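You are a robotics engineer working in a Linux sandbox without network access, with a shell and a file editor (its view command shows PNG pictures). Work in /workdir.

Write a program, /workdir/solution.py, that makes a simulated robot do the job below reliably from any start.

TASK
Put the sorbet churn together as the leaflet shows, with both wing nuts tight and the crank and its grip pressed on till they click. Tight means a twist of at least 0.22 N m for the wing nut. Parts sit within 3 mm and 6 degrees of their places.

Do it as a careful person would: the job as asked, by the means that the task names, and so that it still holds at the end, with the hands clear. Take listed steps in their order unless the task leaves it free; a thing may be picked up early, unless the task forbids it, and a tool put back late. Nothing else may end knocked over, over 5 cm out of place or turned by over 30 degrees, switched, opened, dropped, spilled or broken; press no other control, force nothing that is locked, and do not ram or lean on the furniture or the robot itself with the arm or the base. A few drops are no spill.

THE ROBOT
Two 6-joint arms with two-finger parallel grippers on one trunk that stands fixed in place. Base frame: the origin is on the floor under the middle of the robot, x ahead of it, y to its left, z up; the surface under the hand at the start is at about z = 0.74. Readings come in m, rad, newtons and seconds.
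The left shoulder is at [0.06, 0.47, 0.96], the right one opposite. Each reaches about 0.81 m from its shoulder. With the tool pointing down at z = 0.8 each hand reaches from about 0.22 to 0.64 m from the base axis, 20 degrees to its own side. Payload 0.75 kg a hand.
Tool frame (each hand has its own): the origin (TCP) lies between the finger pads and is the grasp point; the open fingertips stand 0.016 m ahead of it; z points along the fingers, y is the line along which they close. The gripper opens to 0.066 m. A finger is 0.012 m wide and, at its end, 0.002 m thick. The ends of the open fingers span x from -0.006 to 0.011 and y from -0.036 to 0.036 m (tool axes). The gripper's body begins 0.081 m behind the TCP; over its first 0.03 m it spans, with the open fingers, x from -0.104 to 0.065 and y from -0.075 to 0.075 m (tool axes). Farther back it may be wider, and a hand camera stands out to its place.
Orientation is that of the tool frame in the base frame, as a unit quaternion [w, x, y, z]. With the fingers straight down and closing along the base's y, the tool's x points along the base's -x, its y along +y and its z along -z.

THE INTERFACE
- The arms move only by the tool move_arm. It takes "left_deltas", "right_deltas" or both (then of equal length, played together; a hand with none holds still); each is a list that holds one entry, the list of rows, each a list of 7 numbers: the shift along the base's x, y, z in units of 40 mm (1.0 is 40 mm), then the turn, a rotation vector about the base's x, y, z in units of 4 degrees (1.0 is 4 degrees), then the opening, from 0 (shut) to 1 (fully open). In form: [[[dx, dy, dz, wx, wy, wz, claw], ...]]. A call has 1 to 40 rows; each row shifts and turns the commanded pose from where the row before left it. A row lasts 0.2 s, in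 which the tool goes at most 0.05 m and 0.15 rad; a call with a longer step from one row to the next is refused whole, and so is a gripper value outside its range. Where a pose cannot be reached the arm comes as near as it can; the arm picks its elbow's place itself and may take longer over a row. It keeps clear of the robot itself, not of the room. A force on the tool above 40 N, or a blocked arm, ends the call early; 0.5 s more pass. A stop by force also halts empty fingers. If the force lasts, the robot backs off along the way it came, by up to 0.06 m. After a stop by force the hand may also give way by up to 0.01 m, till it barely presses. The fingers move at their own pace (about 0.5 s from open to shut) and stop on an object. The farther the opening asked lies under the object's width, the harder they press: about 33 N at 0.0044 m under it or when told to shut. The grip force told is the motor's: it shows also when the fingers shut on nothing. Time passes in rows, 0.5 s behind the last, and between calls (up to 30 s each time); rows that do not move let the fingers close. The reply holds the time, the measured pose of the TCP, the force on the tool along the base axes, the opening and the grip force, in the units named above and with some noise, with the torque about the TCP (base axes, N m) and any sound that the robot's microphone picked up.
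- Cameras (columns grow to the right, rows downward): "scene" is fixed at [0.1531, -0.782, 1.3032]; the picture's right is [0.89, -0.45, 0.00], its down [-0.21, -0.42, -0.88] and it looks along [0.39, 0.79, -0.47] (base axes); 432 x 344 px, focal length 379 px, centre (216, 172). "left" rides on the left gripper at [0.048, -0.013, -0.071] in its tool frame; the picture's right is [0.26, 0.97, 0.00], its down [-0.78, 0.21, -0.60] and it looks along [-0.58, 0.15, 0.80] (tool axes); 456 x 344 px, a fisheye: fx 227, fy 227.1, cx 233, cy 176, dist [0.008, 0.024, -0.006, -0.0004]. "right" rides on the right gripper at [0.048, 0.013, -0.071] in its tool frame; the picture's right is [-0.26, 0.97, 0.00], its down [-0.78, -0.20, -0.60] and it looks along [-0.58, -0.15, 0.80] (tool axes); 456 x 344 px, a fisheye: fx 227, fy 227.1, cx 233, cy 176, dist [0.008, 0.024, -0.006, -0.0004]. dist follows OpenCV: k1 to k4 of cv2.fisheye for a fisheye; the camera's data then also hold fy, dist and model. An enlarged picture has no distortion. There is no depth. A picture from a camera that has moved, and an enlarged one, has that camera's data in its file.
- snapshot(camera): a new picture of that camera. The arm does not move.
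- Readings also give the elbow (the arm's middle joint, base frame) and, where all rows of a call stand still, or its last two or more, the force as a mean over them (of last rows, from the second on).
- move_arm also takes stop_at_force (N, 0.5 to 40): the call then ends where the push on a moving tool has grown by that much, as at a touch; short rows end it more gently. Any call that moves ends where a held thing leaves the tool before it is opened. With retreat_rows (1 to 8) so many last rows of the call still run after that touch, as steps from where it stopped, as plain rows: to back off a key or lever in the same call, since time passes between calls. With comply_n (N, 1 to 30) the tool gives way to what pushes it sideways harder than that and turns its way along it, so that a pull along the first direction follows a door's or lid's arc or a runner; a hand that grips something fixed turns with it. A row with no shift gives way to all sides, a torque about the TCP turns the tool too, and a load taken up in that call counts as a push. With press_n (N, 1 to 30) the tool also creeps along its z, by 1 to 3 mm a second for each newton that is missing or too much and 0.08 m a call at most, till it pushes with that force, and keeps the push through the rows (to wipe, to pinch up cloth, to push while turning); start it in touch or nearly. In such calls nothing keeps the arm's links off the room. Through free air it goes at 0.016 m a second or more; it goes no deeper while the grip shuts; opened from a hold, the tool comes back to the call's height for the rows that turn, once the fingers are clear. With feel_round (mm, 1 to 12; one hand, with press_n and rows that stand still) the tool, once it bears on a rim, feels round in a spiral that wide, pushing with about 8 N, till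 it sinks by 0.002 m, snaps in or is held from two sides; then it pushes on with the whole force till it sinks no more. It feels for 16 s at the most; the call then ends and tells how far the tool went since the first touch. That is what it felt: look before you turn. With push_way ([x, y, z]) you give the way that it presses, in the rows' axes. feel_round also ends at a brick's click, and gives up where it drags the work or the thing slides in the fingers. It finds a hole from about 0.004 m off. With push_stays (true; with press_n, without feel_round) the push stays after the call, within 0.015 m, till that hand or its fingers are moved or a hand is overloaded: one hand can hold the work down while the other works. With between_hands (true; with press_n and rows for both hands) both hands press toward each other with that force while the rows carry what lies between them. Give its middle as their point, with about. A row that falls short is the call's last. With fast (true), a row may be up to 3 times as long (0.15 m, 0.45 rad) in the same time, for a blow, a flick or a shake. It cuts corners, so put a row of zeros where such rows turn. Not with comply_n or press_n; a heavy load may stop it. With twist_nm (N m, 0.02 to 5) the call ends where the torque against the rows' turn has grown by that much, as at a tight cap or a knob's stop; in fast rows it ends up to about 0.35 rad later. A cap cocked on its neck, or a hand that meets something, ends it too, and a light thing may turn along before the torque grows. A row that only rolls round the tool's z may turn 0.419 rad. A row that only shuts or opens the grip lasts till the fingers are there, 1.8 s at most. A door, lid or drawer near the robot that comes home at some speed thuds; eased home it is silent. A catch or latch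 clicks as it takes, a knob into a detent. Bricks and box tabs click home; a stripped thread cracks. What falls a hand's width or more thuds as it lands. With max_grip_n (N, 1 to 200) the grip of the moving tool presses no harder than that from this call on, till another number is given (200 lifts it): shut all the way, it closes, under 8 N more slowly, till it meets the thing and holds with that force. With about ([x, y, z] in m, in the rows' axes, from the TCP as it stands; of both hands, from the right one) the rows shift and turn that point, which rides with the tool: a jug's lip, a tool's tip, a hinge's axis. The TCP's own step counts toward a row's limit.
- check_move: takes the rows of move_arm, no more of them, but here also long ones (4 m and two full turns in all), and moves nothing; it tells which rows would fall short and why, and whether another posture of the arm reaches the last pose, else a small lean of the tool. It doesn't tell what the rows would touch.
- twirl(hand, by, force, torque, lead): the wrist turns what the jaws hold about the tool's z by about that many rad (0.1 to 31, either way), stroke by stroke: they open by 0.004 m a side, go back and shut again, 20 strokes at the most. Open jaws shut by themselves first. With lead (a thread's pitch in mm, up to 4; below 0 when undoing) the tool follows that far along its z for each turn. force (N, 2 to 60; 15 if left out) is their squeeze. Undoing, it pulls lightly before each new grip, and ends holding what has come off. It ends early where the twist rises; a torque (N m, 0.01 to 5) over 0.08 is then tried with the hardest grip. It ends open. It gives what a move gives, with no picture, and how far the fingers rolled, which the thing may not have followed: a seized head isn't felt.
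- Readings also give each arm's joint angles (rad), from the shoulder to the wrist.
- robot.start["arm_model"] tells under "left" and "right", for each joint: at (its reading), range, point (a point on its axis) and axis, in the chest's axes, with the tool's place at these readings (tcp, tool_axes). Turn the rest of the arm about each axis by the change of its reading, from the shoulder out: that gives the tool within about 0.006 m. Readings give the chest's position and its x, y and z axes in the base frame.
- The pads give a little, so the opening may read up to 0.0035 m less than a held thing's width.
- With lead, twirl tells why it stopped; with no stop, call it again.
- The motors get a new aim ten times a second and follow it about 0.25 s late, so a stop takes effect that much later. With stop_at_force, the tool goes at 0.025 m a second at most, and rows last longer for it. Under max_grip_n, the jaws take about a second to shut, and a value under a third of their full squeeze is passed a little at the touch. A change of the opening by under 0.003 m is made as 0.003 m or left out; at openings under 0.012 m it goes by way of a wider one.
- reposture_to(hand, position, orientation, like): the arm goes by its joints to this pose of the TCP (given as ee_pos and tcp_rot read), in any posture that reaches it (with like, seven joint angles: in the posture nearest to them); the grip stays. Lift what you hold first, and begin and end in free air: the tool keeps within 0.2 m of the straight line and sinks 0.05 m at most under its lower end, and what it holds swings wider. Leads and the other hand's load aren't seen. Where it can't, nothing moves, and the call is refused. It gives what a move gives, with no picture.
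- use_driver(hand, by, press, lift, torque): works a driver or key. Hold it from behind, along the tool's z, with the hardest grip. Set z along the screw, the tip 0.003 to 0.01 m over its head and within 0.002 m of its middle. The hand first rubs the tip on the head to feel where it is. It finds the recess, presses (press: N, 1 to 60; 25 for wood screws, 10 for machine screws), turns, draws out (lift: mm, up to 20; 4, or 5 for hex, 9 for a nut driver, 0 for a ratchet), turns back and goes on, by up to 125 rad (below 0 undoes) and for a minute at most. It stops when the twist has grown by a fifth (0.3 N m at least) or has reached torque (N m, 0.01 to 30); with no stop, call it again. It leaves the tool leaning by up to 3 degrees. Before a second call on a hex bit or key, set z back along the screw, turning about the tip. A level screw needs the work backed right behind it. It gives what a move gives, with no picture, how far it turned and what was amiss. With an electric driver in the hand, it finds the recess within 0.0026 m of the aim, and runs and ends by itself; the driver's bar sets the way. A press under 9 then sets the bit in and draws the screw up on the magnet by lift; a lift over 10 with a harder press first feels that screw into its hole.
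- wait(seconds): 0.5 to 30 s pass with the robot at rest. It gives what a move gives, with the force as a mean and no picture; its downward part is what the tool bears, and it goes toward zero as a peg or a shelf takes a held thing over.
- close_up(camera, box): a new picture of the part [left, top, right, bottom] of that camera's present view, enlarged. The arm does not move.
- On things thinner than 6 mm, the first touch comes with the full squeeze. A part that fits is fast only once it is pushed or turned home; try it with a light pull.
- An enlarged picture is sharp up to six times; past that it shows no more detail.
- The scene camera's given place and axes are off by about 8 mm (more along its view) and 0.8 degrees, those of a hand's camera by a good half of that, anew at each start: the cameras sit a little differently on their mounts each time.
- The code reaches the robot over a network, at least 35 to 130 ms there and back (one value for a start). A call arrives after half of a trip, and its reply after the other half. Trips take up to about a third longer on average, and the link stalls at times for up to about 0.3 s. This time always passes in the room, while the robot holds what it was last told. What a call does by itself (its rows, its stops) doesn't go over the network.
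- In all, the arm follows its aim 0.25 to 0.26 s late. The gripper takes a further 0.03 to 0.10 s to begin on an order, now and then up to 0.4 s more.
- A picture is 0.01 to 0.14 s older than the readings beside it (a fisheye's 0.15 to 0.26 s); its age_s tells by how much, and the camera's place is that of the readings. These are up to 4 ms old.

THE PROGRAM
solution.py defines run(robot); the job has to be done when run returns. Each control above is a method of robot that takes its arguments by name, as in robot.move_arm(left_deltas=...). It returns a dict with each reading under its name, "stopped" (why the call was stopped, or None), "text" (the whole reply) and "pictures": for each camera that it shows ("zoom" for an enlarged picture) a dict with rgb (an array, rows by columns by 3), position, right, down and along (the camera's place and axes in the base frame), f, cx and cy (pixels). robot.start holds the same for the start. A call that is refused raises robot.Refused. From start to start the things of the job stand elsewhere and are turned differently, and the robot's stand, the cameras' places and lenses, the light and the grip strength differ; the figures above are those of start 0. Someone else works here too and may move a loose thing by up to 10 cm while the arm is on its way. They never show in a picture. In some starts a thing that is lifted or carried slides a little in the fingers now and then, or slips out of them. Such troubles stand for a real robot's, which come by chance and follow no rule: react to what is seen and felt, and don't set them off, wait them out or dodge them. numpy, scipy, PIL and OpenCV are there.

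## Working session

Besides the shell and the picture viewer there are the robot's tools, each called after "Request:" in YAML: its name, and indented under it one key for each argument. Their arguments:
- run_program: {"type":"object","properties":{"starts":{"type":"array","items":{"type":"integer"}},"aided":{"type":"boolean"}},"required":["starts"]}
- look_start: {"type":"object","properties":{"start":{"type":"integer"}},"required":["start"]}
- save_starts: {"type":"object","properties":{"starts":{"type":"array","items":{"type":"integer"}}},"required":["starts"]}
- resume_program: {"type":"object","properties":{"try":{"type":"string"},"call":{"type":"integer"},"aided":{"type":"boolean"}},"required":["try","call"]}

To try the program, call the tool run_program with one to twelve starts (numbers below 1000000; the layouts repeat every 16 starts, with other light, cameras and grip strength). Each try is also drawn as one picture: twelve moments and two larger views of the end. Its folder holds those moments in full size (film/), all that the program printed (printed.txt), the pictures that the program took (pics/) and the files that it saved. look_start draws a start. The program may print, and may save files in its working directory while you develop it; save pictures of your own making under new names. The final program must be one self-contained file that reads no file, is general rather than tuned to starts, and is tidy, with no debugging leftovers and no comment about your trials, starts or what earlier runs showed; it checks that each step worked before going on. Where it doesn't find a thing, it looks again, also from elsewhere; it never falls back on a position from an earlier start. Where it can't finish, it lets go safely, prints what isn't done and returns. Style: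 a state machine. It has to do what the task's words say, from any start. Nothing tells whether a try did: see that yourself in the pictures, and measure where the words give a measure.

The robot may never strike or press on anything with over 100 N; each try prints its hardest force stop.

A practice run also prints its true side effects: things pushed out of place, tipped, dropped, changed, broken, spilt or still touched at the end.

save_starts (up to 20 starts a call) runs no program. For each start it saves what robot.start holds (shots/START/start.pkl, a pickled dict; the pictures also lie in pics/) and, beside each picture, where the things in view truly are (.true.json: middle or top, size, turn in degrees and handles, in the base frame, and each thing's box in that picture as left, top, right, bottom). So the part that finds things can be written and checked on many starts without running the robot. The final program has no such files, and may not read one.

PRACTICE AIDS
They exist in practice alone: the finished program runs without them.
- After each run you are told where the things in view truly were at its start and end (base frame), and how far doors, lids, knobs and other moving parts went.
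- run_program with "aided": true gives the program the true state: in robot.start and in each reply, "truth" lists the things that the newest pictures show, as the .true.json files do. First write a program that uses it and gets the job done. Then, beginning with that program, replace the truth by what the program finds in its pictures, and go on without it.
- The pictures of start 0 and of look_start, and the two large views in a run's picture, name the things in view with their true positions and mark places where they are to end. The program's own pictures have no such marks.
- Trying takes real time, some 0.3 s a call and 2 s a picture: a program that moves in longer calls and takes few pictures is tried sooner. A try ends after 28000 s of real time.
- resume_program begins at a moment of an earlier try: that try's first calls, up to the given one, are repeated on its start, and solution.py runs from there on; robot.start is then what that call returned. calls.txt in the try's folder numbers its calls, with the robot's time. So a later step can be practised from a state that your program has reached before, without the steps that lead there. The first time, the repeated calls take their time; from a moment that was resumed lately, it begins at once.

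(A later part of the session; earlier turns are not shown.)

```bash
cd /workdir; cat src/c_vision.py src/d_arm.py
```

```text
# ---------------------------------------------------------------------------------------------------- pictures

TABLE_TINT = np.array([.88, 1.02, 1.1])


def remap(image, uv):
    return cv2.remap(image, uv.astype(np.float32), None, cv2.INTER_LINEAR, borderMode=cv2.BORDER_REPLICATE)


def camera_pose(data):
    return frame(Rotation.from_matrix(np.transpose([data['right'], data['down'], data['along']])).as_matrix(), data['position'])


def white_balance(data):
    """The gains that give the table, which fills most of the view ahead, its usual tint."""
    picture = Picture(data, 1)
    picture.pose = camera_pose(data)
    uv = picture.project(np.array(list(itertools.product(np.arange(.36, .7, .01), np.arange(-.42, .42, .01), [TABLE]))))
    colours = remap(picture.rgb, uv[picture.inside(uv)][None])[0].astype(float)
    colours = colours[(colours.max(1) > 70) & (colours.max(1) < 250)]
    tints, tint = colours / colours.mean(1, keepdims=True), TABLE_TINT
    for spread in (.3, .1, .1, .1):
        tint = np.median(np.r_[[tint], tints[norm(tints - tint) < spread]], 0)
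    return TABLE_TINT / tint


class Picture:
    """One picture of a hand camera: its pose, that pose's covariance (slack) and the fingers in its view."""

    def __init__(self, data, gain):
        self.rgb = np.clip(data['rgb'] * gain, 0, 255).astype(np.uint8)
        self.f, self.lens = data['f'], data.get('dist')
        self.centre = np.array([data['cx'], data['cy']]) - .5
        self.size = np.array(self.rgb.shape[1::-1])
        self.smooth = cv2.GaussianBlur(np.sqrt(self.rgb.astype(np.float32) * 255 + 400), (0, 0), .8)
        h, s, v = np.moveaxis(cv2.cvtColor(cv2.GaussianBlur(self.rgb, (0, 0), .7), cv2.COLOR_RGB2HSV), 2, 0)
        self.colours = np.array([(h > 94) & (h < 116) & (s > 100) & (v > 40), (h > 50) & (h < 90) & (s > 75) & (v > 20),
                                 ((h < 6) | (h > 170)) & (s > 90) & (v > 40), (h > 19) & (h < 40) & (s > 40) & (v > 50),
                                 (h > 5) & (h < 21) & (s > 60) & (v > 25), (s < 50) & (v > 130), s < 90, v < 85])
        self.pose, self.fingers, self.slack = np.eye(4), [], 1e-12 * np.eye(6)

    @property
    def eye(self):
        return self.pose[:3, 3]

    def anchor(self, pose, fit):
        """Corrects the camera's pose by the fit of a thing that is known to stand at pose."""
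        change = pose @ inv(fit.pose)
        self.pose, self.fingers = change @ self.pose, [(shape, change @ finger) for shape, finger in self.fingers]
        self.slack = carried(fit.covariance, self.eye - pose[:3, 3])

    def project(self, points):
        c = (points - self.eye) @ self.pose[:3, :3]
        if self.lens is None:
            return self.centre + self.f * c[..., :2] / np.maximum(c[..., 2:], 1e-4)
        angle = slant(c)
        angle = angle * np.polyval(np.r_[self.lens[::-1], 1], np.minimum(angle ** 2, 3))
        return self.centre + self.f * unit(c[..., :2]) * angle[..., None]

    def inside(self, uv, margin=3):
        shown = np.all((uv > margin) & (uv < self.size - 1 - margin), -1)
        return shown if self.lens is None else shown & (norm(uv - self.centre) < 1.03 * self.f)

    def shows(self, points, others=()):
        """Which points lie in the picture, hidden neither by the fingers nor by other things."""
        shown = self.inside(self.project(points))
        for things, grow in ((self.fingers, 1.2 * MM), (others, .3 * MM)):
            for shape, pose in things:
                shown[shown] = ~shape.hides(pose, self.eye, points[shown], grow)
        return shown

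    def outline(self, shape, pose, others=(), most=500):
        """The shape's visible edge points: places, pixels, normals in the picture, colours and edge numbers."""
        eye = move(inv(pose), self.eye)
        own, direction, colour, edge = shape.edges(eye)
        points = move(pose, own)
        uv = self.project(points)
        along = (self.project(points + 1e-4 * direction @ pose[:3, :3].T) - uv) * 1e4
        k = np.flatnonzero(self.inside(uv) & (norm(along) * norm(points - self.eye) > .2 * self.f))
        cell = (uv[k] // 4).astype(int)
        k = np.sort(k[np.unique((edge[k] * 1000 + cell[:, 0]) * 1000 + cell[:, 1], return_index=True)[1]])
        k = k[shape.strike(eye, own[k])[0] == 1]
        k = k[::1 + len(k) // most]
        k = k[self.shows(points[k], others)]
        return points[k], uv[k], unit(along[k])[:, ::-1] * (1, -1), colour[k], edge[k]

    def peaks(self, uv, normal, colour, reach):
        """Offsets and strengths of the picture's best edges along each normal, next to the right colour."""
        steps = np.arange(-reach - 3, reach + 4)
        line = uv[:, None] + steps[:, None] * normal[:, None]
        sides = [remap(self.smooth, line + k * normal[:, None, ::-1] * (1, -1)) for k in (-1.5, 0, 1.5)]
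        mean = sum(sides) / 3
        rise = norm(mean[:, 3:-1] - mean[:, 1:-3]) / 2
        before, here, after = rise[:, :-2], rise[:, 1:-1], rise[:, 2:]
        across = norm(sides[2] - sides[0])[:, 3:-3] / 3
        clean = np.maximum(here - 1.5 * across - .7, 0) * ((here > before) & (here >= after))
        at = np.clip(line.round().astype(int), 0, self.size - 1)
        match = self.colours[colour[:, None], at[..., 1], at[..., 0]]
        strength = clean / (clean + 5) * (.1 + .9 * (match[:, :-6] | match[:, 3:-3] | match[:, 6:]))
        where = steps[3:-3] + np.clip(.5 * (before - after) / np.minimum(before - 2 * here + after, -1e-6), -1, 1)
        best = np.argsort(-strength, 1)[:, :6]
        return np.take_along_axis(where, best, 1), np.take_along_axis(strength, best, 1)


def carried(covariance, way):
    """The covariance of a pose, told at a point that lies `way` from where it was told."""
    A = np.eye(6)
    A[:3, 3:] = np.cross(np.eye(3), way).T
    return A @ covariance @ A.T


def doubt(pose, spread, about=None):
    """The covariance of a pose that may be off by spread (three mm, three degrees) in the axes of a frame."""
    about = frame(p=pose[:3, 3]) if about is None else about
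    A = np.kron(np.eye(2), about[:3, :3]) * np.multiply(spread, [MM] * 3 + [DEG] * 3)
    return carried(A @ A.T, pose[:3, 3] - about[:3, 3])


class Fit:
    """A shape's pose drawn onto the edges of pictures, from a guess with a covariance and from coarse to fine.

    Each picture may see the shape a little apart from that pose, as far as its slack allows.
    """

    def __init__(self, shape, guess, covariance, pictures, others=(), coarse=3 * MM, fine=.25 * MM):
        self.pose, self.quality, self.count = guess, 0., 0
        prior = np.linalg.inv(block_diag(covariance, *[carried(p.slack, guess[:3, 3] - p.eye) for p in pictures]))
        apart, information = np.zeros((len(pictures), 6)), 0
        shares = np.c_[np.ones(len(pictures)), np.eye(len(pictures))]
        for blur in np.geomspace(coarse, fine, 2 + int(np.log2(coarse / fine))):
            rows = [(np.kron(shares[k], J), *rest) for k, picture in enumerate(pictures)
                    for J, *rest in self.rows(picture, shape, nudged(self.pose, apart[k]), others, blur)]
            if not rows:
                self.quality = 0.
                break
            J, where, strength, sigma, noise = (np.concatenate(column) for column in zip(*rows))
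            step, back = np.zeros(len(prior)), prior @ np.r_[offset(self.pose, guess), -apart.ravel()]
            for _ in range(5):
                near = strength * np.exp(-.5 * ((where - (J @ step)[:, None]) / sigma[:, None]) ** 2)
                total = near.sum(1) + 1e-12
                trust = total / (total + .3)
                weighted = J.T * trust / noise
                information = weighted @ J
                step = np.linalg.solve(information + prior, weighted @ ((near * where).sum(1) / total) + back)
            self.pose, self.quality, self.count = nudged(self.pose, step[:6]), trust.mean(), len(trust)
            apart += step[6:].reshape(-1, 6)
        self.covariance = np.linalg.inv(information + prior)[:6, :6]

    @staticmethod
    def rows(picture, shape, pose, others, blur):
        points, uv, normal, colour, edge = picture.outline(shape, pose, others)
        if len(points) < 8:
            return []
        scale = picture.f / norm(points - picture.eye)
        sigma = np.clip(blur * scale, .9, 30)
        slope = np.array([((picture.project(points + 1e-5 * e) - uv) * normal).sum(1) * 1e5 for e in np.eye(3)]).T
        noise = sigma ** 2 + np.minimum(np.bincount(edge)[edge], 30) * ((.12 * MM * scale) ** 2 + .02)
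        return [(np.c_[slope, np.cross(points - pose[:3, 3], slope)],
                 *picture.peaks(uv, normal, colour, int(2.5 * np.median(sigma)) + 2), sigma, noise)]


# ------------------------------------------------------------------------------------------------------ search

class Chart:
    """Pictures laid out as top views of a piece of the table at any height, to slide templates over."""
    STEP, LEVEL, COARSE = 2 * MM, 6 * MM, 4

    def __init__(self, pictures, low, high):
        self.pictures, self.layers, self.looks = pictures, {}, {}
        self.low = np.array(low, float)
        self.cells = np.ceil((high - self.low) / self.STEP / self.COARSE).astype(int) * self.COARSE
        axes = [self.low[k] + self.STEP * (np.arange(0, self.cells[k], self.COARSE) + (self.COARSE - 1) / 2) for k in range(2)]
        self.grid = np.stack(np.meshgrid(*axes, [TABLE], indexing='ij'), -1).reshape(len(axes[0]), -1, 3)

    def views(self, level):
        """Each picture with the pixels of the cells at a level, and how much it counts there."""
        points = self.grid + UP * level * self.LEVEL
        if level not in self.looks:
            self.looks[level] = [p.shows(points.reshape(-1, 3)).reshape(points.shape[:2]) for p in self.pictures]
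        for picture, shown in zip(self.pictures, self.looks[level]):
            if shown.any():
                steep = np.maximum(unit(picture.eye - points)[..., 2], 0) ** 2
                weight = cv2.erode(np.float32(shown * steep), np.ones((2, 2)))
                yield picture, *(cv2.resize(np.float32(a), self.cells[::-1]) for a in (picture.project(points), weight))

    def layer(self, level, channel):
        """The pictures' mean at a level: of a colour, or of the edges (channels -1, -2: their doubled angle)."""
        if (level, channel) not in self.layers:
            channels = (channel,) if channel >= 0 else (-1, -2)
            total, weights = np.zeros((len(channels), *self.cells), np.float32), np.full(self.cells, .05, np.float32)
            for picture, uv, weight in self.views(level):
                if channel >= 0:
                    total += weight * remap(np.float32(picture.colours[channel]), uv)
                else:
                    view = cv2.GaussianBlur(remap(picture.smooth, uv), (0, 0), .6)
                    gx, gy = (cv2.Sobel(view, -1, k, 1 - k) / 8 for k in range(2))
                    xx, yy, xy = (cv2.transform(a * b, np.ones((1, 3))) for a, b in ((gx, gx), (gy, gy), (gx, gy)))
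                    total += np.array([xx - yy, 2 * xy]) * weight / (xx + yy + 40)
                weights += weight
            for c, values in zip(channels, total / weights):
                self.layers[level, c] = values
        return self.layers[level, channel]

    def template(self, shape, rest):
        """Points of a resting shape that show from above: level edges with their normals, and colours."""
        eye = move(inv(rest), UP * 9)
        own, direction, _, _ = shape.edges(eye)
        points, direction = move(rest, own), direction @ rest[:3, :3].T
        k = np.flatnonzero((shape.strike(eye, own)[0] == 1) & (abs(direction[:, 2]) < .5))
        k = k[np.argsort(-points[k, 2].round(3), kind='stable')]
        angle = heading(direction) + np.pi / 2
        cells = np.c_[points[k, :2] // (1.2 * self.STEP), np.round(2 * angle[k] / np.pi) % 2]
        k = np.sort(k[np.unique(cells, axis=0, return_index=True)[1]])
        k = k[::1 + len(k) // 90]
        tops, colours = shape.from_above(rest, shape.radius / 14)
        bright = np.flatnonzero(colours < COLOURS.index('metal'))
        bright = bright[::1 + len(bright) // 40]
        return points[k], angle[k], tops[bright], colours[bright]

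    def match(self, cells, yaw, edges, normals, tops, colours):
        """How well a template, turned by yaw, fits at each of the cells (flat indices)."""
        def under(points):
            steps = (move(turn('z', yaw), points) / (self.STEP, self.STEP, self.LEVEL)).round().astype(int)
            return [(level, cells + (i * self.cells[1] + j)) for i, j, level in steps]

        score = sum(np.float32(w) * self.layer(level, channel).take(at, mode='clip')
                    for (level, at), a in zip(under(edges), 2 * (normals + yaw))
                    for channel, w in ((-1, np.cos(a)), (-2, np.sin(a)))) / len(edges)
        if len(tops):
            shares = (self.layer(level, c).take(at, mode='clip') for (level, at), c in zip(under(tops), colours))
            score = (score + .2) * (.2 + .8 * sum(shares) / len(tops))
        return score

    def places(self):
        return self.low + self.STEP * np.moveaxis(np.indices(self.cells), 0, -1)

    def find(self, shape, rest, yaws, count, allowed=True):
        """The best places of a resting shape, as (score, pose)."""
        template = self.template(shape, rest)
        sparse = [column[::1 + len(column) // n] for column, n in zip(template, (14, 14, 8, 8))]
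        lattice = np.flatnonzero((np.indices(self.cells) % 2 == 0).all(0) & allowed)
        around = (np.arange(-1, 2)[:, None] * self.cells[1] + np.arange(-1, 2)).ravel()
        best, turned, found = np.full(self.cells, -9, np.float32), np.zeros(self.cells, np.float32), []
        for yaw in yaws if len(lattice) else ():
            likely = lattice[np.argsort(-self.match(lattice, yaw, *sparse))[:600]]
            cells = np.unique(likely[:, None] + around).clip(0, best.size - 1)
            score = self.match(cells, yaw, *template)
            better = score > best.flat[cells]
            best.flat[cells[better]], turned.flat[cells[better]] = score[better], yaw
        while len(found) < count and best.max() > 0:
            cell = np.unravel_index(best.argmax(), best.shape)
            found.append((best[cell], shift(*self.low + self.STEP * np.array(cell), TABLE) @ turn('z', turned[cell]) @ rest))
            cv2.circle(best, (int(cell[1]), int(cell[0])), int(min(.6 * shape.radius, .025) / self.STEP), -9, -1)
        return found

    def front(self, nearest):
        """Where the table begins: the last long straight edge before the nearest thing that stands on it."""
        x, y = np.moveaxis(self.places(), -1, 0)
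        strength = self.layer(0, -1)[:, abs(y[0]) < .45].mean(1) * (x[:, 0] < nearest) * (x[:, 0] > nearest - .09)
        edges = x[strength > max(.15, .7 * strength.max()), 0]
        return edges.max() if len(edges) else nearest

    def bare(self):
        """The cells where the pictures show the table itself."""
        votes = np.zeros(self.cells, np.float32)
        for picture, uv, weight in self.views(0):
            colour = cv2.blur(remap(picture.rgb, uv), (3, 3)).astype(np.float32)
            bright = colour.mean(2) + 1
            tint = colour / bright[..., None] - TABLE_TINT
            like = (norm(tint) < .11) & (tint[..., 1] - tint[..., 0] > -.065) & (bright > 60)
            votes += weight * np.where(like, 1, -.25)
        return cv2.medianBlur(np.uint8(votes > .05), 7) > 0


# ------------------------------------------------------------------------------------------------- calibration

class Calibration:
    """How an arm's joints and its camera's mount differ from what the robot tells."""
    SPREAD = np.r_[np.array([1, 1, 1.2, 2.5, 2.5, 2.5]) * DEG, [3 * MM] * 3, [.5 * DEG] * 3]

    def __init__(self, hand, told_mount):
        self.hand, self.told_mount = hand, told_mount
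        self.set(np.zeros(12))

    def set(self, errors):
        self.errors, self.mount = errors, nudged(self.told_mount, errors[6:])

    def true(self, read):
        """The true pose of the tool for a pose that is read."""
        return forward(self.hand, inverse(self.hand, read) + self.errors[:6])


def calibrate(sightings, tub):
    """Sets the arms' errors from each one's views of the tub: (read pose, tub in the camera's frame, whitening)."""
    stacked = {arm: [np.array(column) for column in zip(*views)] for arm, views in sightings.items() if views}

    def apply(x):
        for k, arm in enumerate(stacked):
            arm.set(x[3 + 12 * k:15 + 12 * k] * Calibration.SPREAD)
        return nudged(tub, np.array([x[0], x[1], 0, 0, 0, 10 * x[2]]) * MM)

    def misfit(x):
        pose = apply(x)
        return np.concatenate([(whiten @ offset(seen, inv(arm.true(read) @ arm.mount) @ pose)[..., None]).ravel()
                               for arm, (read, seen, whiten) in stacked.items()] + [x[3:]])

    start = np.concatenate([np.zeros(3)] + [arm.errors / Calibration.SPREAD for arm in stacked])
    return apply(least_squares(misfit, start, loss='soft_l1', f_scale=2, max_nfev=12).x)


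# -------------------------------------------------------------------------------------------------------- arms

SAG = 6 * MM


class Arm:
    """One arm with its gripper and camera. Its poses are true ones: the calibration is applied to all readings."""

    def __init__(self, robot, hand):
        self.robot, self.hand, self.claw, self.spread, self.at_rest = robot, hand, 1., OPEN, False
        self.note(robot.start)
        self.aim, self.lead, self.slop, self.load = self.read, np.zeros(6), np.ones(6), None
        self.first_picture = robot.start['pictures'][hand]
        self.calibration = Calibration(hand, inv(self.read) @ camera_pose(self.first_picture))
        self.gain = white_balance(self.first_picture)

    def note(self, reply):
        self.read = frame(Rotation.from_quat(np.roll(reply[self.hand + '_tcp_rot'], -1)).as_matrix(),
                          reply[self.hand + '_ee_pos'])
        self.gap, self.force = reply[self.hand + '_finger_gap'], np.array(reply[self.hand + '_wrist_force'])
        return reply

    @property
    def q(self):
        return inverse(self.hand, self.read) + self.calibration.errors[:6]

    @property
    def tool(self):
        return self.calibration.true(self.read)

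    def reading(self, q):
        """What the tool's pose reads at true joint angles."""
        return forward(self.hand, q - self.calibration.errors[:6])

    def backlash(self, q):
        """How far each joint's aim has to lead it before its friction lets it move; slop is learnt in short moves."""
        reach = ELBOW[0] * np.cos(q[1]) + ELBOW[1] * np.sin(q[1]) + FOREARM * np.sin(q[1] + q[2])
        return np.array([.15, 1.8 * max(reach, .1), .37, .14, .19, .13]) * DEG * self.slop

    def play(self, aims, **options):
        """Commands one aim after the other, a row each; returns the last reply."""
        steps = offset(np.concatenate([[self.aim], aims[:-1]]), aims) / ([.04] * 3 + [4 * DEG] * 3)
        rows = np.c_[steps, np.full(len(steps), self.claw)].round(5).tolist()
        self.aim, self.at_rest = aims[-1], False
        for k in range(0, len(rows), 40):
            try:
                reply = self.note(self.robot.move_arm(**{self.hand + '_deltas': [rows[k:k + 40]]}, **options))
            except self.robot.Refused as refusal:
                self.aim = self.read
                raise Trouble(f'a move was refused: {refusal}')
            if reply['stopped']:
                self.aim = self.read
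                if not options:
                    raise Trouble(f'the {self.hand} arm stopped: {reply["stopped"]}')
                break
        return reply

    def follow(self, path, speed, **options):
        """Runs smoothly along joint angles that lie close together, at up to `speed` m a second.

        The aim leads each joint by its backlash, and keeps whatever bias it has besides.
        """
        poses = self.reading(path)
        steps = offset(poses[:-1], poses[1:])
        length = np.r_[0, np.cumsum(np.maximum(norm(steps[:, :3]), .3 * norm(steps[:, 3:])) + 1e-9)]
        rows = int(length[-1] / (.2 * speed)) + 1
        pace = np.minimum(1, np.minimum(np.arange(1, rows + 3), np.arange(rows + 2, 0, -1)) / 3) if rows > 2 else np.ones(rows)
        done = np.cumsum(pace) / pace.sum()
        marks = np.transpose([np.interp(np.r_[0, done] * length[-1], length, column) for column in path.T])
        bias, aims = offset(self.reading(path[0] + self.lead), self.aim), []
        for before, q in zip(marks, marks[1:]):
            self.lead = np.clip(self.lead + 4 * (q - before), *both(self.backlash(q)))
            aims.append(nudged(self.reading(q + self.lead), bias))
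        return self.play(np.array(aims), **options)

    def line(self, pose, speed=.08, **options):
        """Shifts the aim by the straight way from where the tool is to pose."""
        start = self.tool
        way = offset(start, pose)
        path = inverse(self.hand, np.array([nudged(start, k * way) for k in np.linspace(0, 1, 12)]))
        if not within(path[-1], -.12):
            raise Trouble(f'the {self.hand} arm does not reach')
        before = self.lead
        reply = self.follow(path, speed, **options)
        wanted, moved, play = path[-1] - path[0], self.q - path[0], self.backlash(self.q)
        if norm(way[:3]) < .012 and self.force[2] < 8 and not options:
            excess = (moved - wanted) * np.sign(wanted) * (abs(self.lead - before) > play)
            self.slop = np.clip(self.slop * np.clip(1 - .25 * excess / play, .75, 1.1), .3, 1.3)
        lead = np.where(abs(moved) < .15 * DEG, self.lead + wanted - moved, np.sign(moved))
        self.lead = np.clip(np.where(abs(path - path[0]).max(0) > .5 * DEG, self.lead, lead), *both(self.backlash(self.q)))
        return reply

    def miss(self, pose, point=(0, 0, 0)):
        """The step from the tool's pose to `pose`, told at a point of the tool."""
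        return offset(self.tool @ shift(*point), pose @ shift(*point))

    def reach(self, pose):
        """Goes straight to a pose, where nothing should be in the way."""
        self.line(pose)
        if self.force[2] > 12 and self.miss(pose)[2] < -4.5 * MM:
            raise Trouble(f'something is in the way of the {self.hand} hand')

    def settle(self, pose, point=(0, 0, 0), close=.5 * MM, tries=5):
        """Corrects till a point of the tool is close to where it lies at pose."""
        for k in range(tries):
            miss = self.miss(pose, point) / (close * (1 + .15 * k))
            if norm(miss[:2]) < 1 and abs(miss[2]) < 2.5 and norm(miss[3:]) < 18:
                break
            self.reach(pose)

    def is_free(self):
        """Notes that nothing touches the arm, which tells where its aim lies."""
        self.aim = frame(self.aim[:3, :3], self.reading(self.q + self.lead)[:3, 3] + UP * SAG)

    def rise(self, height):
        """Goes straight up, as far as the arm can."""
        poses = raised(self.tool, np.linspace(0, height, 12))
        reached = int(np.cumprod(within(inverse(self.hand, poses[1:]), -.1)).sum())
        if reached:
            self.line(poses[reached])

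    def relax(self):
        """Brings the aim back to the tool, so that the arm no longer pushes."""
        self.lead = np.zeros(6)
        self.play(frame(self.aim[:3, :3], [self.read[:3, 3] + UP * SAG]))

    def press(self, force, **options):
        """Pushes straight down with that force."""
        return self.play(np.array([self.aim] * 5), press_n=force, push_way=[0, 0, -1], **options)

    def roll(self, angle, step=.41, **options):
        """Turns the wrist alone, by `step` rad a row at the most."""
        rows = int(abs(angle) / step) + 1
        return self.play(self.aim @ turn('z', np.linspace(0, angle, rows + 1)[1:]), **options)

    def spin(self, angle):
        """Rolls the free hand. If it tips in half a turn, that tells how the aim's axis really lies."""
        axis = self.read[:3, 2]
        self.roll(angle)
        if abs(abs(angle) - np.pi) < .8:
            self.aim = nudged(self.aim, np.r_[0, 0, 0, np.cross(axis, self.read[:3, 2]) / 2])

    def grip(self, gap):
        self.claw = min(gap / OPEN, 1.)
        self.play(np.array([self.aim]))

    def look(self, points=None):
        """A picture of the whole view, or enlarged round the points."""
        if not self.at_rest:
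            self.note(self.robot.wait(seconds=.5))
            self.at_rest = True
        if points is None:
            return self.posed(self.robot.snapshot(camera=self.hand)['pictures'][self.hand])
        view = self.posed(self.first_picture)
        uv = view.project(points)
        uv = uv[view.shows(points)]
        if not len(uv) or np.ptp(uv, axis=0).max() > 210:
            return self.look()
        half = max(38, np.ptp(uv, axis=0).max() * .55 + 8)
        middle = np.clip((uv.min(0) + uv.max(0)) / 2, half, view.size - half)
        corners = [int(v) for v in np.r_[middle - half, middle + half]]
        return self.posed(self.robot.close_up(camera=self.hand, box=corners)['pictures']['zoom'])

    def posed(self, data):
        return self.repose(Picture(data, self.gain), self.read, self.gap)

    def repose(self, picture, read, gap):
        tool = self.calibration.true(read)
        picture.pose, picture.fingers, picture.taken = tool @ self.calibration.mount, fingers(tool, gap), (read, gap)
        return picture
```

```bash
cd /workdir; cat src/e_plan.py src/f_bench.py
```

```text
# ---------------------------------------------------------------------------------------------------- planning

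HOVER, OPENING, REGRASP = .055, 16 * MM, 2.5


def lattice(xs, ys, zs, step):
    """Points on the faces of a box (mm)."""
    axes = [np.linspace(a, b, int((b - a) / step) + 2) for a, b in (xs, ys, zs)]
    points = np.array(list(itertools.product(*axes)))
    return points[((points == points.min(0)) | (points == points.max(0))).any(1)] * MM


def thinned(points, step):
    return points[np.unique(np.floor(points / step), axis=0, return_index=True)[1]]


def spread_out(points, count, first=0):
    """The numbers of some points that lie far from each other."""
    chosen = [first]
    while len(chosen) < min(count, len(points)):
        chosen.append(int(norm(points[:, None] - points[chosen]).min(1).argmax()))
    return chosen


FINGER_POINTS = np.r_[thinned(FINGER.points, .012), [(x * MM, y * MM, .016) for x in both(5.5) for y in (1, 3)]]
BODY_POINTS = np.concatenate([lattice(both(22), both(75), (-105, -78), 22), lattice((38, 65), both(24), (-90, -64), 25),
                              lattice((-104, -40), both(28), (-150, -84), 30), lattice(both(40), both(36), (-235, -120), 38)])
FOREARM_POINTS = lattice(both(30), both(30), (60, 280), 60)


def hand_points(gap):
    side = FINGER_POINTS + (0, gap / 2, 0)
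    return np.concatenate([side, side * (1, -1, 1), BODY_POINTS])


class Part:
    """A part and where it is: loose on the table, or fitted in the churn."""

    def __init__(self, name, pose=None):
        self.name, self.kind, self.shape = name, KINDS[name], SHAPES[name]
        self.fitted, self.failed = False, []
        self.put(pose)

    def put(self, pose):
        self.pose = pose
        if pose is not None:
            self.skin = np.r_[self.shape.from_above(pose, 3 * MM)[0], move(pose, self.shape.points)]

    @property
    def middle(self):
        return move(self.pose, self.shape.middle)


class Room:
    """The heights of what stands on the table, and balls round the other arm: what a hand has to keep clear of."""
    STEP, LOW, CELLS = 4 * MM, np.array([-.2, -1.]), (320, 500)
    MARGINS = ((1, 2 * MM), (2, 8 * MM), (4, 22 * MM))
    PLACES = LOW + STEP * (np.moveaxis(np.indices(CELLS), 0, -1) + .5)

    def __init__(self, ground, skins=(), arms=()):
        self.heights, self.arms = ground.copy(), arms
        for skin in skins:
            np.maximum.at(self.heights.reshape(-1), self.cell(skin), skin[:, 2])
        self.grown = np.array([cv2.dilate(self.heights, cv2.getStructuringElement(cv2.MORPH_ELLIPSE, (2 * n + 1,) * 2))
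                               + over for n, over in self.MARGINS]).reshape(len(self.MARGINS), -1)

    @classmethod
    def cell(cls, points):
        i, j = (np.clip(((points[..., k] - cls.LOW[k]) / cls.STEP).astype(int), 0, cls.CELLS[k] - 1) for k in range(2))
        return i * cls.CELLS[1] + j

    def over(self, points, margin):
        return points[..., 2] - self.grown[margin, self.cell(points)]

    def clear(self, hand, q, points, margin):
        """Whether the arm, with points that ride on its tool, is clear at each of the joint angles."""
        upper, fore, tool = links(hand, q)
        margin = np.broadcast_to(margin, len(q))[:, None]
        clear = np.ones(len(q), bool)
        for some in (points[::7], points):
            for k in np.array_split(np.flatnonzero(clear), len(q) // 1000 + 1):
                clear[k] = self.over(move(tool[k], some), margin[k]).min(1) > -2 * MM
        k = np.flatnonzero(clear)
        arm, own = move(fore[k], FOREARM_POINTS), move(tool[k], points[::5])
        clear[k] = self.over(arm, 2).min(1) > 0
        for height in (.1, .17, .24):
            clear[k] &= norm(own - move(upper[k], (0, 0, height))[:, None]).min(1) > .065
        for other in self.arms:
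            for centre, radius in self.balls(other) if other.hand != hand else ():
                clear[k] &= norm(np.concatenate([own, arm[:, ::3]], 1) - centre).min(1) > radius + .025
        return clear

    @staticmethod
    def balls(arm):
        _, fore, tool = links(arm.hand, arm.q)
        return [(move(link, np.array(point) * MM), radius * MM) for link, point, radius in (
            (tool, (0, 0, -25), 55), (tool, (0, 0, -95), 85), (tool, (-70, 0, -115), 55), (tool, (0, 0, -190), 65),
            (fore, (0, 0, 220), 55), (fore, (0, 0, 140), 55), (fore, (0, 0, 60), 55), (fore, (0, 0, 0), 65))]

    def cost(self, hand, tools, gap, rise):
        """How awkward each tool pose is to come to from behind and from `rise` over it; infinite if it is not."""
        q, high, behind = (inverse(hand, poses) for poses in (tools, raised(tools, rise), backed(tools, min(rise, HOVER))))
        k = np.flatnonzero(within(np.array([q, high, behind]), .03).all(0)
                           & (np.maximum(abs(q - high), abs(q - behind)).max(1) < 1.2))
        k = k[self.clear(hand, q[k], hand_points(gap), 0)]
        k = k[self.clear(hand, behind[k], hand_points(gap), 1)]
        cost = np.full(len(q), np.inf)
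        q, elbow = q[k], np.minimum(q[k, 2], high[k, 2])
        cost[k] = ((slant(-tools[k, :3, 2]) / .6) ** 2 + 12 * np.maximum(1.05 - elbow, 0) ** 2 + 3 * np.maximum(.6 - q[:, 4], 0)
                   + .1 * q[:, 3] ** 2 + .03 * q[:, 5] ** 2 + 2. * ~self.clear(hand, q, hand_points(gap + 8 * MM), 0))
        return cost

    def route(self, hand, start, goal, points, rng):
        """Joint angles from start to goal that keep clear, by way of raised postures if need be."""
        ends = forward(hand, np.array([start, goal]))

        def leg(a, b):
            return np.linspace(a, b, int(abs(b - a).max() / .025) + 2)

        def free(a, b):
            q = leg(a, b)
            corners = move(forward(hand, q), points[::40])
            away = np.min([norm(corners - move(end, points[::40])).max(1) for end in ends], 0)
            q, away = q[away > .012], away[away > .012]
            return not len(q) or self.clear(hand, q, points, np.digitize(away, (.035, .08))).all()

        def vias(q):
            lifts = np.outer(np.arange(0, 1, .12), (0, -1, .2, 0, .6, 0))
            ups = inverse(hand, raised(forward(hand, q), np.arange(.04, .25, .04)))
            loose = np.abs(rng.normal(0, .6, (25, 1))) * lifts[5] + rng.normal(0, .2, (25, 6))
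            tried = np.clip(np.r_[q + lifts, ups[within(ups)], q + loose], np.minimum(Q_LOW, q), np.maximum(Q_HIGH, q))
            return [via for via in tried if free(q, via)]

        if free(start, goal):
            return leg(start, goal)
        ways = sorted(((start, a, b, goal) for a, b in itertools.product(vias(start), vias(goal))),
                      key=lambda way: norm(np.diff(way, axis=0) * (1, 1, .8, .4, .5, .2)).sum())
        for way in ways[:400]:
            if free(way[1], way[2]):
                return np.concatenate([leg(a, b) for a, b in zip(way, way[1:])])
        raise Trouble(f'the {hand} arm has no clear way')

    def vantages(self, arm, target, distance, direction, cone, rng, count=4000):
        """Joint angles from which the camera sees the target over its fingers, and how far each strays from the wish."""
        towards = unit(direction + cone * rng.normal(0, .6, (count, 3)))
        length = distance * np.exp(rng.normal(0, .15, count))
        sight = turn('x', .07 * SIDE[arm.hand]) @ turn('y', -.3)
        tools = (frame(p=target + towards * length[:, None]) @ turn('z', heading(towards)) @ turn('y', slant(towards)) @ DOWN
                 @ turn('z', rng.uniform(-np.pi, np.pi, count)) @ inv(sight) @ shift(*-arm.calibration.mount[:3, 3]))
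        q = inverse(arm.hand, tools)
        ray = target + towards[:, None] * np.arange(.03, distance * .7, .008)[:, None]
        k = np.flatnonzero(within(q, .1) & (abs(q[:, 3]) < 1.5))
        k = k[self.clear(arm.hand, q[k], hand_points(OPEN), 2)]
        if len(k) < 10 and cone < 1:
            return self.vantages(arm, target, 1.1 * distance, direction, 1.5 * cone, rng)
        if not len(k):
            raise Trouble(f'the {arm.hand} camera has no place to look from')
        blocked = (ray[k, :, 2] < self.heights.flat[self.cell(ray[k])]).any(1)
        return q[k], (norm(towards[k] - unit(direction)) / cone) ** 2 + (np.log(length[k] / distance) / .25) ** 2 + 6 * blocked


Move = collections.namedtuple('Move', 'cost part hand grasp width pose is_goal')


def grasp_costs(room, kind, poses, rise, wanted=True):
    """For each pose of a part, each hand and each grasp: the least cost over the part's like turns, and that turn."""
    costs = np.full((len(poses), len(HANDS), len(kind.grasps), len(kind.alike)), np.inf)
    wanted = np.broadcast_to(wanted, costs.shape[1:3])
    for (h, hand), width in itertools.product(enumerate(HANDS), np.unique(kind.widths)):
        g = np.flatnonzero(wanted[h] & (kind.widths == width))
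        for k in np.array_split(np.arange(len(poses)), len(poses) * len(g) * len(kind.alike) // 20000 + 1):
            tools = poses[k, None, None] @ kind.alike @ kind.grasps[g, None]
            level = (abs(tools[..., 2, 1]) < .25) & (tools[..., 2, 2] < -.3)
            cost = np.full(level.shape, np.inf)
            cost[level] = room.cost(hand, tools[level], width + OPENING, rise)
            costs[k[:, None], h, g] = cost
    return costs.min(-1), costs.argmin(-1)


def cheapest_move(part, lift, goals, rise, stops, rooms, must_stop):
    """The first of the moves that bring a part to one of its goals, by way of stops on the table if need be.

    The rooms are those round the part, the stops and the goals.
    """
    kind, (room, stop_room, goal_room) = part.kind, rooms
    take, take_turn = (a[0] for a in grasp_costs(room, kind, part.pose[None], lift))
    for hand, tool in part.failed:
        near = norm(offset(tool, part.pose @ kind.alike[take_turn] @ kind.grasps) * (30, 30, 30, 2, 2, 2)) < 1
        take[HANDS.index(hand)] += 2 * near[HANDS.index(hand)]
    ends, turns = grasp_costs(goal_room, kind, goals, rise, kind.fitting)
    if kind.swings:
        ends[:] = ends.min(-1, keepdims=True)
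    direct, poses, first = ends.min(0), goals, ends + (np.inf if must_stop else 0)
    if (take + first).min() > 1.5 * REGRASP and np.isfinite(take).any() and not kind.swings:
        places, waste = stops()
        via, via_turns = grasp_costs(stop_room, kind, places, HOVER, np.isfinite(take) | np.isfinite(direct))
        onward = direct
        for _ in range(2):
            stopping = via + (REGRASP + waste + (via + onward).min((1, 2)))[:, None, None]
            onward = np.minimum(direct, stopping.min(0, initial=np.inf))
        poses, first, turns = np.r_[goals, places], np.r_[first, stopping], np.r_[turns, via_turns]
    total = take + first
    p, h, g = np.unravel_index(total.argmin(), total.shape)
    start_turn = kind.alike[take_turn[h, g]]
    return Move(total.min(), part, HANDS[h], start_turn @ kind.grasps[g], kind.widths[g],
                poses[p] @ kind.alike[turns[p, h, g]] @ inv(start_turn), p < len(goals))


# ------------------------------------------------------------------------------------------------------- bench

ON_TABLE = (8, 8, .7, .2, .2, 10)
LEAST_QUALITY = {'tub': .3, 'can': .36, 'pack': .28, 'dasher': .32, 'lid': .38, 'bridge': .38, 'bush': .36, 'nut': .38,
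                 'crank': .3, 'grip': .32}
WHOLE_TABLE = (.1, -.72), (.92, .62)
OVERVIEW = {'right': ((.3, -.05), (.3, -.25), (.3, -.47), (.5, -.45), (.68, -.52), (.68, -.33), (.5, -.25), (.64, -.15)),
            'left': ((.33, .12), (.55, .2), (.55, .42), (.33, .38))}


class Lost(Trouble):
    """A part is not where it was."""

    def __init__(self, part):
        super().__init__(f'the {part.name} is not where it was')
        self.part = part


class Bench:
    """The arms, the table and the parts on it, with the skills of moving about and finding things."""

    def __init__(self, robot):
        self.rng = np.random.default_rng(0)
        self.arms = {hand: Arm(robot, hand) for hand in HANDS}
        self.parts = [Part(name) for name in ('tub', 'pack', 'pack', 'pack', 'pack', 'can', 'lid', 'bridge', 'dasher',
                                              'crank', 'grip', 'bush', 'nut', 'nut')]
        self.tub = self.parts[0]
        x = Room.PLACES[..., 0]
        self.bare, self.front = None, .18
        self.ground = self.with_robot(TABLE + np.where(x > .6, .27, .21))

    @staticmethod
    def with_robot(heights):
        places = Room.PLACES
        heights = np.where((places[..., 0] < .1) & (abs(places[..., 1]) < .25), 1.6, heights)
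        for shoulder in SHOULDER.values():
            heights = np.where(norm(places - shoulder[:2]) < .09, shoulder[2] + .03, heights)
        return np.float32(heights)

    def named(self, name):
        return [part for part in self.parts if part.name == name]

    def standing(self, *but):
        """The parts whose place is known and that are in no hand."""
        held = [arm.load.part for arm in self.arms.values() if arm.load]
        return [part for part in self.parts if part.pose is not None and part not in (*but, *held)]

    def others(self, *but):
        """The (shape, pose) of all that may hide something."""
        return [(part.shape, part.pose) for part in self.standing(*but)] + [
            (arm.load.part.shape, arm.tool @ arm.load.pose) for arm in self.arms.values()
            if arm.load and arm.load.part not in but]

    def built(self, *but):
        """The tub and the parts that are fitted in it, and their shape as a whole."""
        parts, back = [part for part in self.standing(*but) if part.fitted or part is self.tub], inv(self.tub.pose)
        return parts, Shape([(colour, *(piece.moved(back @ part.pose) for piece in pieces))
                             for part in parts for colour, *pieces in part.shape.solids], 1.5 * MM)

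    def room(self, *but, arms=False):
        return Room(self.ground, [part.skin for part in self.standing(*but)], list(self.arms.values()) if arms else ())

    # ---- moving

    def travel(self, arm, q):
        points = hand_points(arm.gap)
        if arm.load:
            points = np.r_[points, move(arm.load.pose, thinned(arm.load.part.shape.points, .01))]
        path = self.room(arms=True).route(arm.hand, arm.q, q, points, self.rng)
        arm.follow(path, .15 if arm.load else .19)
        arm.is_free()

    def park(self, arm):
        """Takes an arm up and out of the other's way."""
        q = inverse(arm.hand, shift(.2, -.68 * SIDE[arm.hand], 1.14) @ turn('z', -SIDE[arm.hand]) @ DOWN)
        if abs(arm.q - q)[:3].max() > .1:
            self.travel(arm, q)

    def other(self, arm):
        return self.arms[HANDS[1 - HANDS.index(arm.hand)]]

    def use(self, hand, point=None):
        """An arm, with the other out of its way: parked, unless it is far from the point where this one works."""
        other = self.other(self.arms[hand])
        if point is None or norm((other.tool[:3, 3] - point)[:2]) < .3 or SIDE[hand] * (point[1] - other.tool[1, 3]) > 0:
            self.park(other)
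        return self.arms[hand]

    def nearest(self, point):
        return self.use('left' if point[1] > .06 else 'right')

    def aim(self, arm, target, distance, direction=None, cone=.35):
        """Brings a camera to look at the target, by default from as nearly over it as the arm likes."""
        inward = (SHOULDER[arm.hand] - target) * (1, 1, 0)
        direction = UP + unit(inward) * max(norm(inward) - .5, 0) / .3 if direction is None else direction
        q, stray = self.room(arms=True).vantages(arm, target, distance, direction, cone, self.rng)
        self.travel(arm, q[(stray + .5 * norm((q - arm.q) * (1, 1, 1, 1, 1, .7))).argmin()])

    # ---- calibrating and finding

    def calibrate(self):
        """Finds the tub, and learns each arm's errors from views of it."""
        sightings, pictures = {arm.calibration: [] for arm in self.arms.values()}, []
        for hand in HANDS:
            arm = self.use(hand)
            inward = np.array([-.45, -.4 * SIDE[hand], 1])
            for y in (0, -.15, .15, -.3, .3):
                if self.tub.pose is None:
                    self.aim(arm, np.array([.52, y, TABLE + .1]), .42, inward)
                    self.sight_tub(arm, sightings)
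            if self.tub.pose is None:
                raise Trouble('the tub is not to be seen')
            q, stray = self.room(arms=True).vantages(arm, self.tub.middle, .32, inward, .8, self.rng)
            q = q[stray < max(1.5, np.quantile(stray, .3))]
            q = q[spread_out(q * (1, 1, 1, 1, 1, .6), 7, norm(q - arm.q).argmin())]
            for posture in sorted(q, key=lambda posture: posture[5] * np.sign(-arm.q[5] + 1e-9)):
                self.travel(arm, posture)
                self.sight_tub(arm, sightings)
            if len(sightings[arm.calibration]) < 4:
                raise Trouble(f'the {hand} arm could not be calibrated')
            pictures += [(arm, picture) for picture in self.overview(arm)]
        for arm, picture in pictures:
            arm.repose(picture, *picture.taken).slack = doubt(picture.pose, (.7, .7, .7, .1, .1, .1))
        return [picture for _, picture in pictures]

    @staticmethod
    def spot_tub(shape, chart, yaws, spread, guesses=()):
        """The best rough fit of the tub in a chart. Its dividers look alike a quarter turn on; its posts do not."""
        found = [pose @ turn('z', k * np.pi / 2) for _, pose in chart.find(shape, np.eye(4), yaws, 1) for k in range(2)]
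        return max((Fit(shape, guess, doubt(guess, spread), chart.pictures, coarse=6 * MM, fine=MM)
                    for guess in (*found, *guesses)), key=lambda fit: fit.quality, default=None)

    def sight_tub(self, arm, sightings):
        tub, picture, wide = self.tub, arm.look(), (10, 10, 10, 3, 3, 5)
        if tub.pose is None:
            fit = self.spot_tub(tub.shape, Chart([picture], (.25, -.4), (.85, .4)), tub.kind.yaws(np.eye(4)), wide)
        else:
            fit = self.spot_tub(tub.shape, Chart([picture], tub.pose[:2, 3] - .19, tub.pose[:2, 3] + .19),
                                heading(tub.pose[:, 0]) + np.array([-6, 0, 6]) * DEG, wide)
        if fit is None or tub.pose is not None and fit.pose[:3, 0] @ tub.pose[:3, 0] < .9:
            return
        closer = arm.look(move(fit.pose, tub.shape.points))
        fit = Fit(tub.shape, fit.pose, doubt(fit.pose, wide), [picture, closer], coarse=1.5 * MM)
        if fit.quality > LEAST_QUALITY['tub']:
            axes = np.kron(np.eye(2), picture.pose[:3, :3])
            spread = axes.T @ (fit.covariance + doubt(fit.pose, (.5, .5, .5, .1, .1, .1), picture.pose)) @ axes
            sightings[arm.calibration].append(
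                (arm.read, inv(picture.pose) @ fit.pose, np.linalg.cholesky(np.linalg.inv(spread)).T))
            tub.put(calibrate(sightings, flat(fit.pose if tub.pose is None else tub.pose)))

    def overview(self, arm):
        pictures = []
        for place in OVERVIEW[arm.hand]:
            self.aim(arm, np.array([*place, TABLE]), .36)
            pictures.append(arm.look())
        return pictures

    def survey(self, pictures):
        """Maps the table, finds all parts on it, and takes whatever else stands there for an obstacle."""
        chart = Chart(pictures, *WHOLE_TABLE)
        cells = ((Room.PLACES - chart.low) / chart.STEP)[..., ::-1]
        bare = cv2.remap(np.uint8(chart.bare()), np.float32(cells), None, cv2.INTER_NEAREST)
        bare = cv2.morphologyEx(bare, cv2.MORPH_OPEN, np.ones((3, 3)))
        x, y = np.moveaxis(Room.PLACES, -1, 0)
        self.bare = bare > 0
        self.hunt(chart, usual=True)
        self.search()
        footprints = np.concatenate([part.skin for part in self.standing()])
        self.front = chart.front(footprints[:, 0].min())
        self.bare &= x > self.front
        i, j = np.unravel_index(Room.cell(footprints), Room.CELLS)
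        among = cv2.fillConvexPoly(np.zeros(Room.CELLS, np.uint8), cv2.convexHull(np.int32(np.c_[j, i])), 1) > 0
        unknown = np.uint8(~self.bare & ~among & (x > self.front) & (y < footprints[:, 1].max() + .1))
        for operation, size in ((cv2.MORPH_OPEN, 3), (cv2.MORPH_CLOSE, 11), (cv2.MORPH_OPEN, 10)):
            unknown = cv2.morphologyEx(unknown, operation, np.ones((size, size))) * ~among
        depth = cv2.distanceTransform(unknown, cv2.DIST_L2, 3) * Room.STEP
        self.bare = (self.bare | among) & (y < footprints[:, 1].max() + .02)
        self.ground = self.with_robot(TABLE - 2 * MM + unknown * np.minimum(.02 + 1.6 * depth, .27))

    def missing(self):
        return [part for part in self.parts if part.pose is None]

    def search(self, near=None):
        """Looks for the missing parts: round a place first, then over the whole table, each time from elsewhere."""
        for whole in (False, False, True, True)[2 * (near is None):]:
            if not self.missing():
                return
            if whole:
                pictures = [picture for hand in HANDS for picture in self.overview(self.use(hand))]
            else:
                arm, pictures = self.nearest(near), []
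                for _ in range(3):
                    self.aim(arm, near + (*self.rng.uniform(-.08, .08, 2), 0), .34)
                    pictures.append(arm.look())
            chart = Chart(pictures, *(WHOLE_TABLE if whole else (near[:2] - .26, near[:2] + .26)))
            for usual in (True, False):
                self.hunt(chart, usual)
        if self.missing():
            raise Trouble(f'the {self.missing()[0].name} is not to be found')

    def hunt(self, chart, usual):
        """Looks in a chart for the missing parts, resting in their usual ways or in others."""
        cells = Room.cell(chart.places())
        from_table = cv2.distanceTransform(np.uint8(~self.bare), cv2.DIST_L2, 3).flat[cells] * Room.STEP
        for kind in dict.fromkeys(part.kind for part in self.missing()):
            wanted = [part for part in self.missing() if part.kind is kind]
            rests = kind.usual if usual else kind.rests[len(kind.usual):]
            taken = Room(np.zeros(Room.CELLS, np.float32), [part.skin for part in self.standing()]).grown[0][cells] > TABLE
            allowed = ~taken & (from_table < kind.shape.radius) & (chart.places()[..., 0] > self.front)
            found = sorted((candidate for rest in rests
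                            for candidate in chart.find(kind.shape, rest, kind.yaws(rest), len(wanted) + 3, allowed)),
                           key=lambda candidate: -candidate[0])
            tried = []
            for place in (move(pose, kind.shape.middle) for _, pose in found):
                if wanted and len(tried) < len(wanted) + 4 and all(norm(place - other) > .025 for other in tried):
                    tried.append(place)
                    fit = self.confirm(kind, place, chart.pictures)
                    known = [part.middle for part in self.standing() if part.kind is kind]
                    if fit and all(norm(move(fit.pose, kind.shape.middle) - other) > .018 for other in known):
                        wanted.pop().put(fit.pose)

    def confirm(self, kind, place, pictures):
        """The fit of a part near a place, if it is there: a small part is looked at from close by."""
        size = kind.shape.radius
        if size < .058:
            arm = self.nearest(place)
            self.aim(arm, place, .27)
            pictures = [arm.look(place + lattice(*[both(size / MM)] * 2, both(10), 30))]
        else:
            pictures = sorted((p for p in pictures if p.shows(place[None])[0]), key=lambda p: slant(p.eye - place))[:4]
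        chart, fits = Chart(pictures, place[:2] - size - .04, place[:2] + size + .04), []
        near = norm(chart.places() - place[:2]) < .03
        for k, rest in enumerate(kind.rests):
            for _, pose in chart.find(kind.shape, rest, kind.yaws(rest), 1, near):
                spot = frame(p=(pose @ inv(rest))[:3, 3])
                for guess in (pose, spot @ turn('z', np.pi) @ inv(spot) @ pose)[:1 + (abs(rest[2, 2]) < .9)]:
                    fit = Fit(kind.shape, guess, doubt(guess, ON_TABLE), pictures, self.others())
                    fits.append((fit.quality * (1 if k < len(kind.usual) else .8), fit))
        quality, fit = max(fits, key=lambda pair: pair[0], default=(0, None))
        return fit if quality > LEAST_QUALITY[kind.name] else None
```

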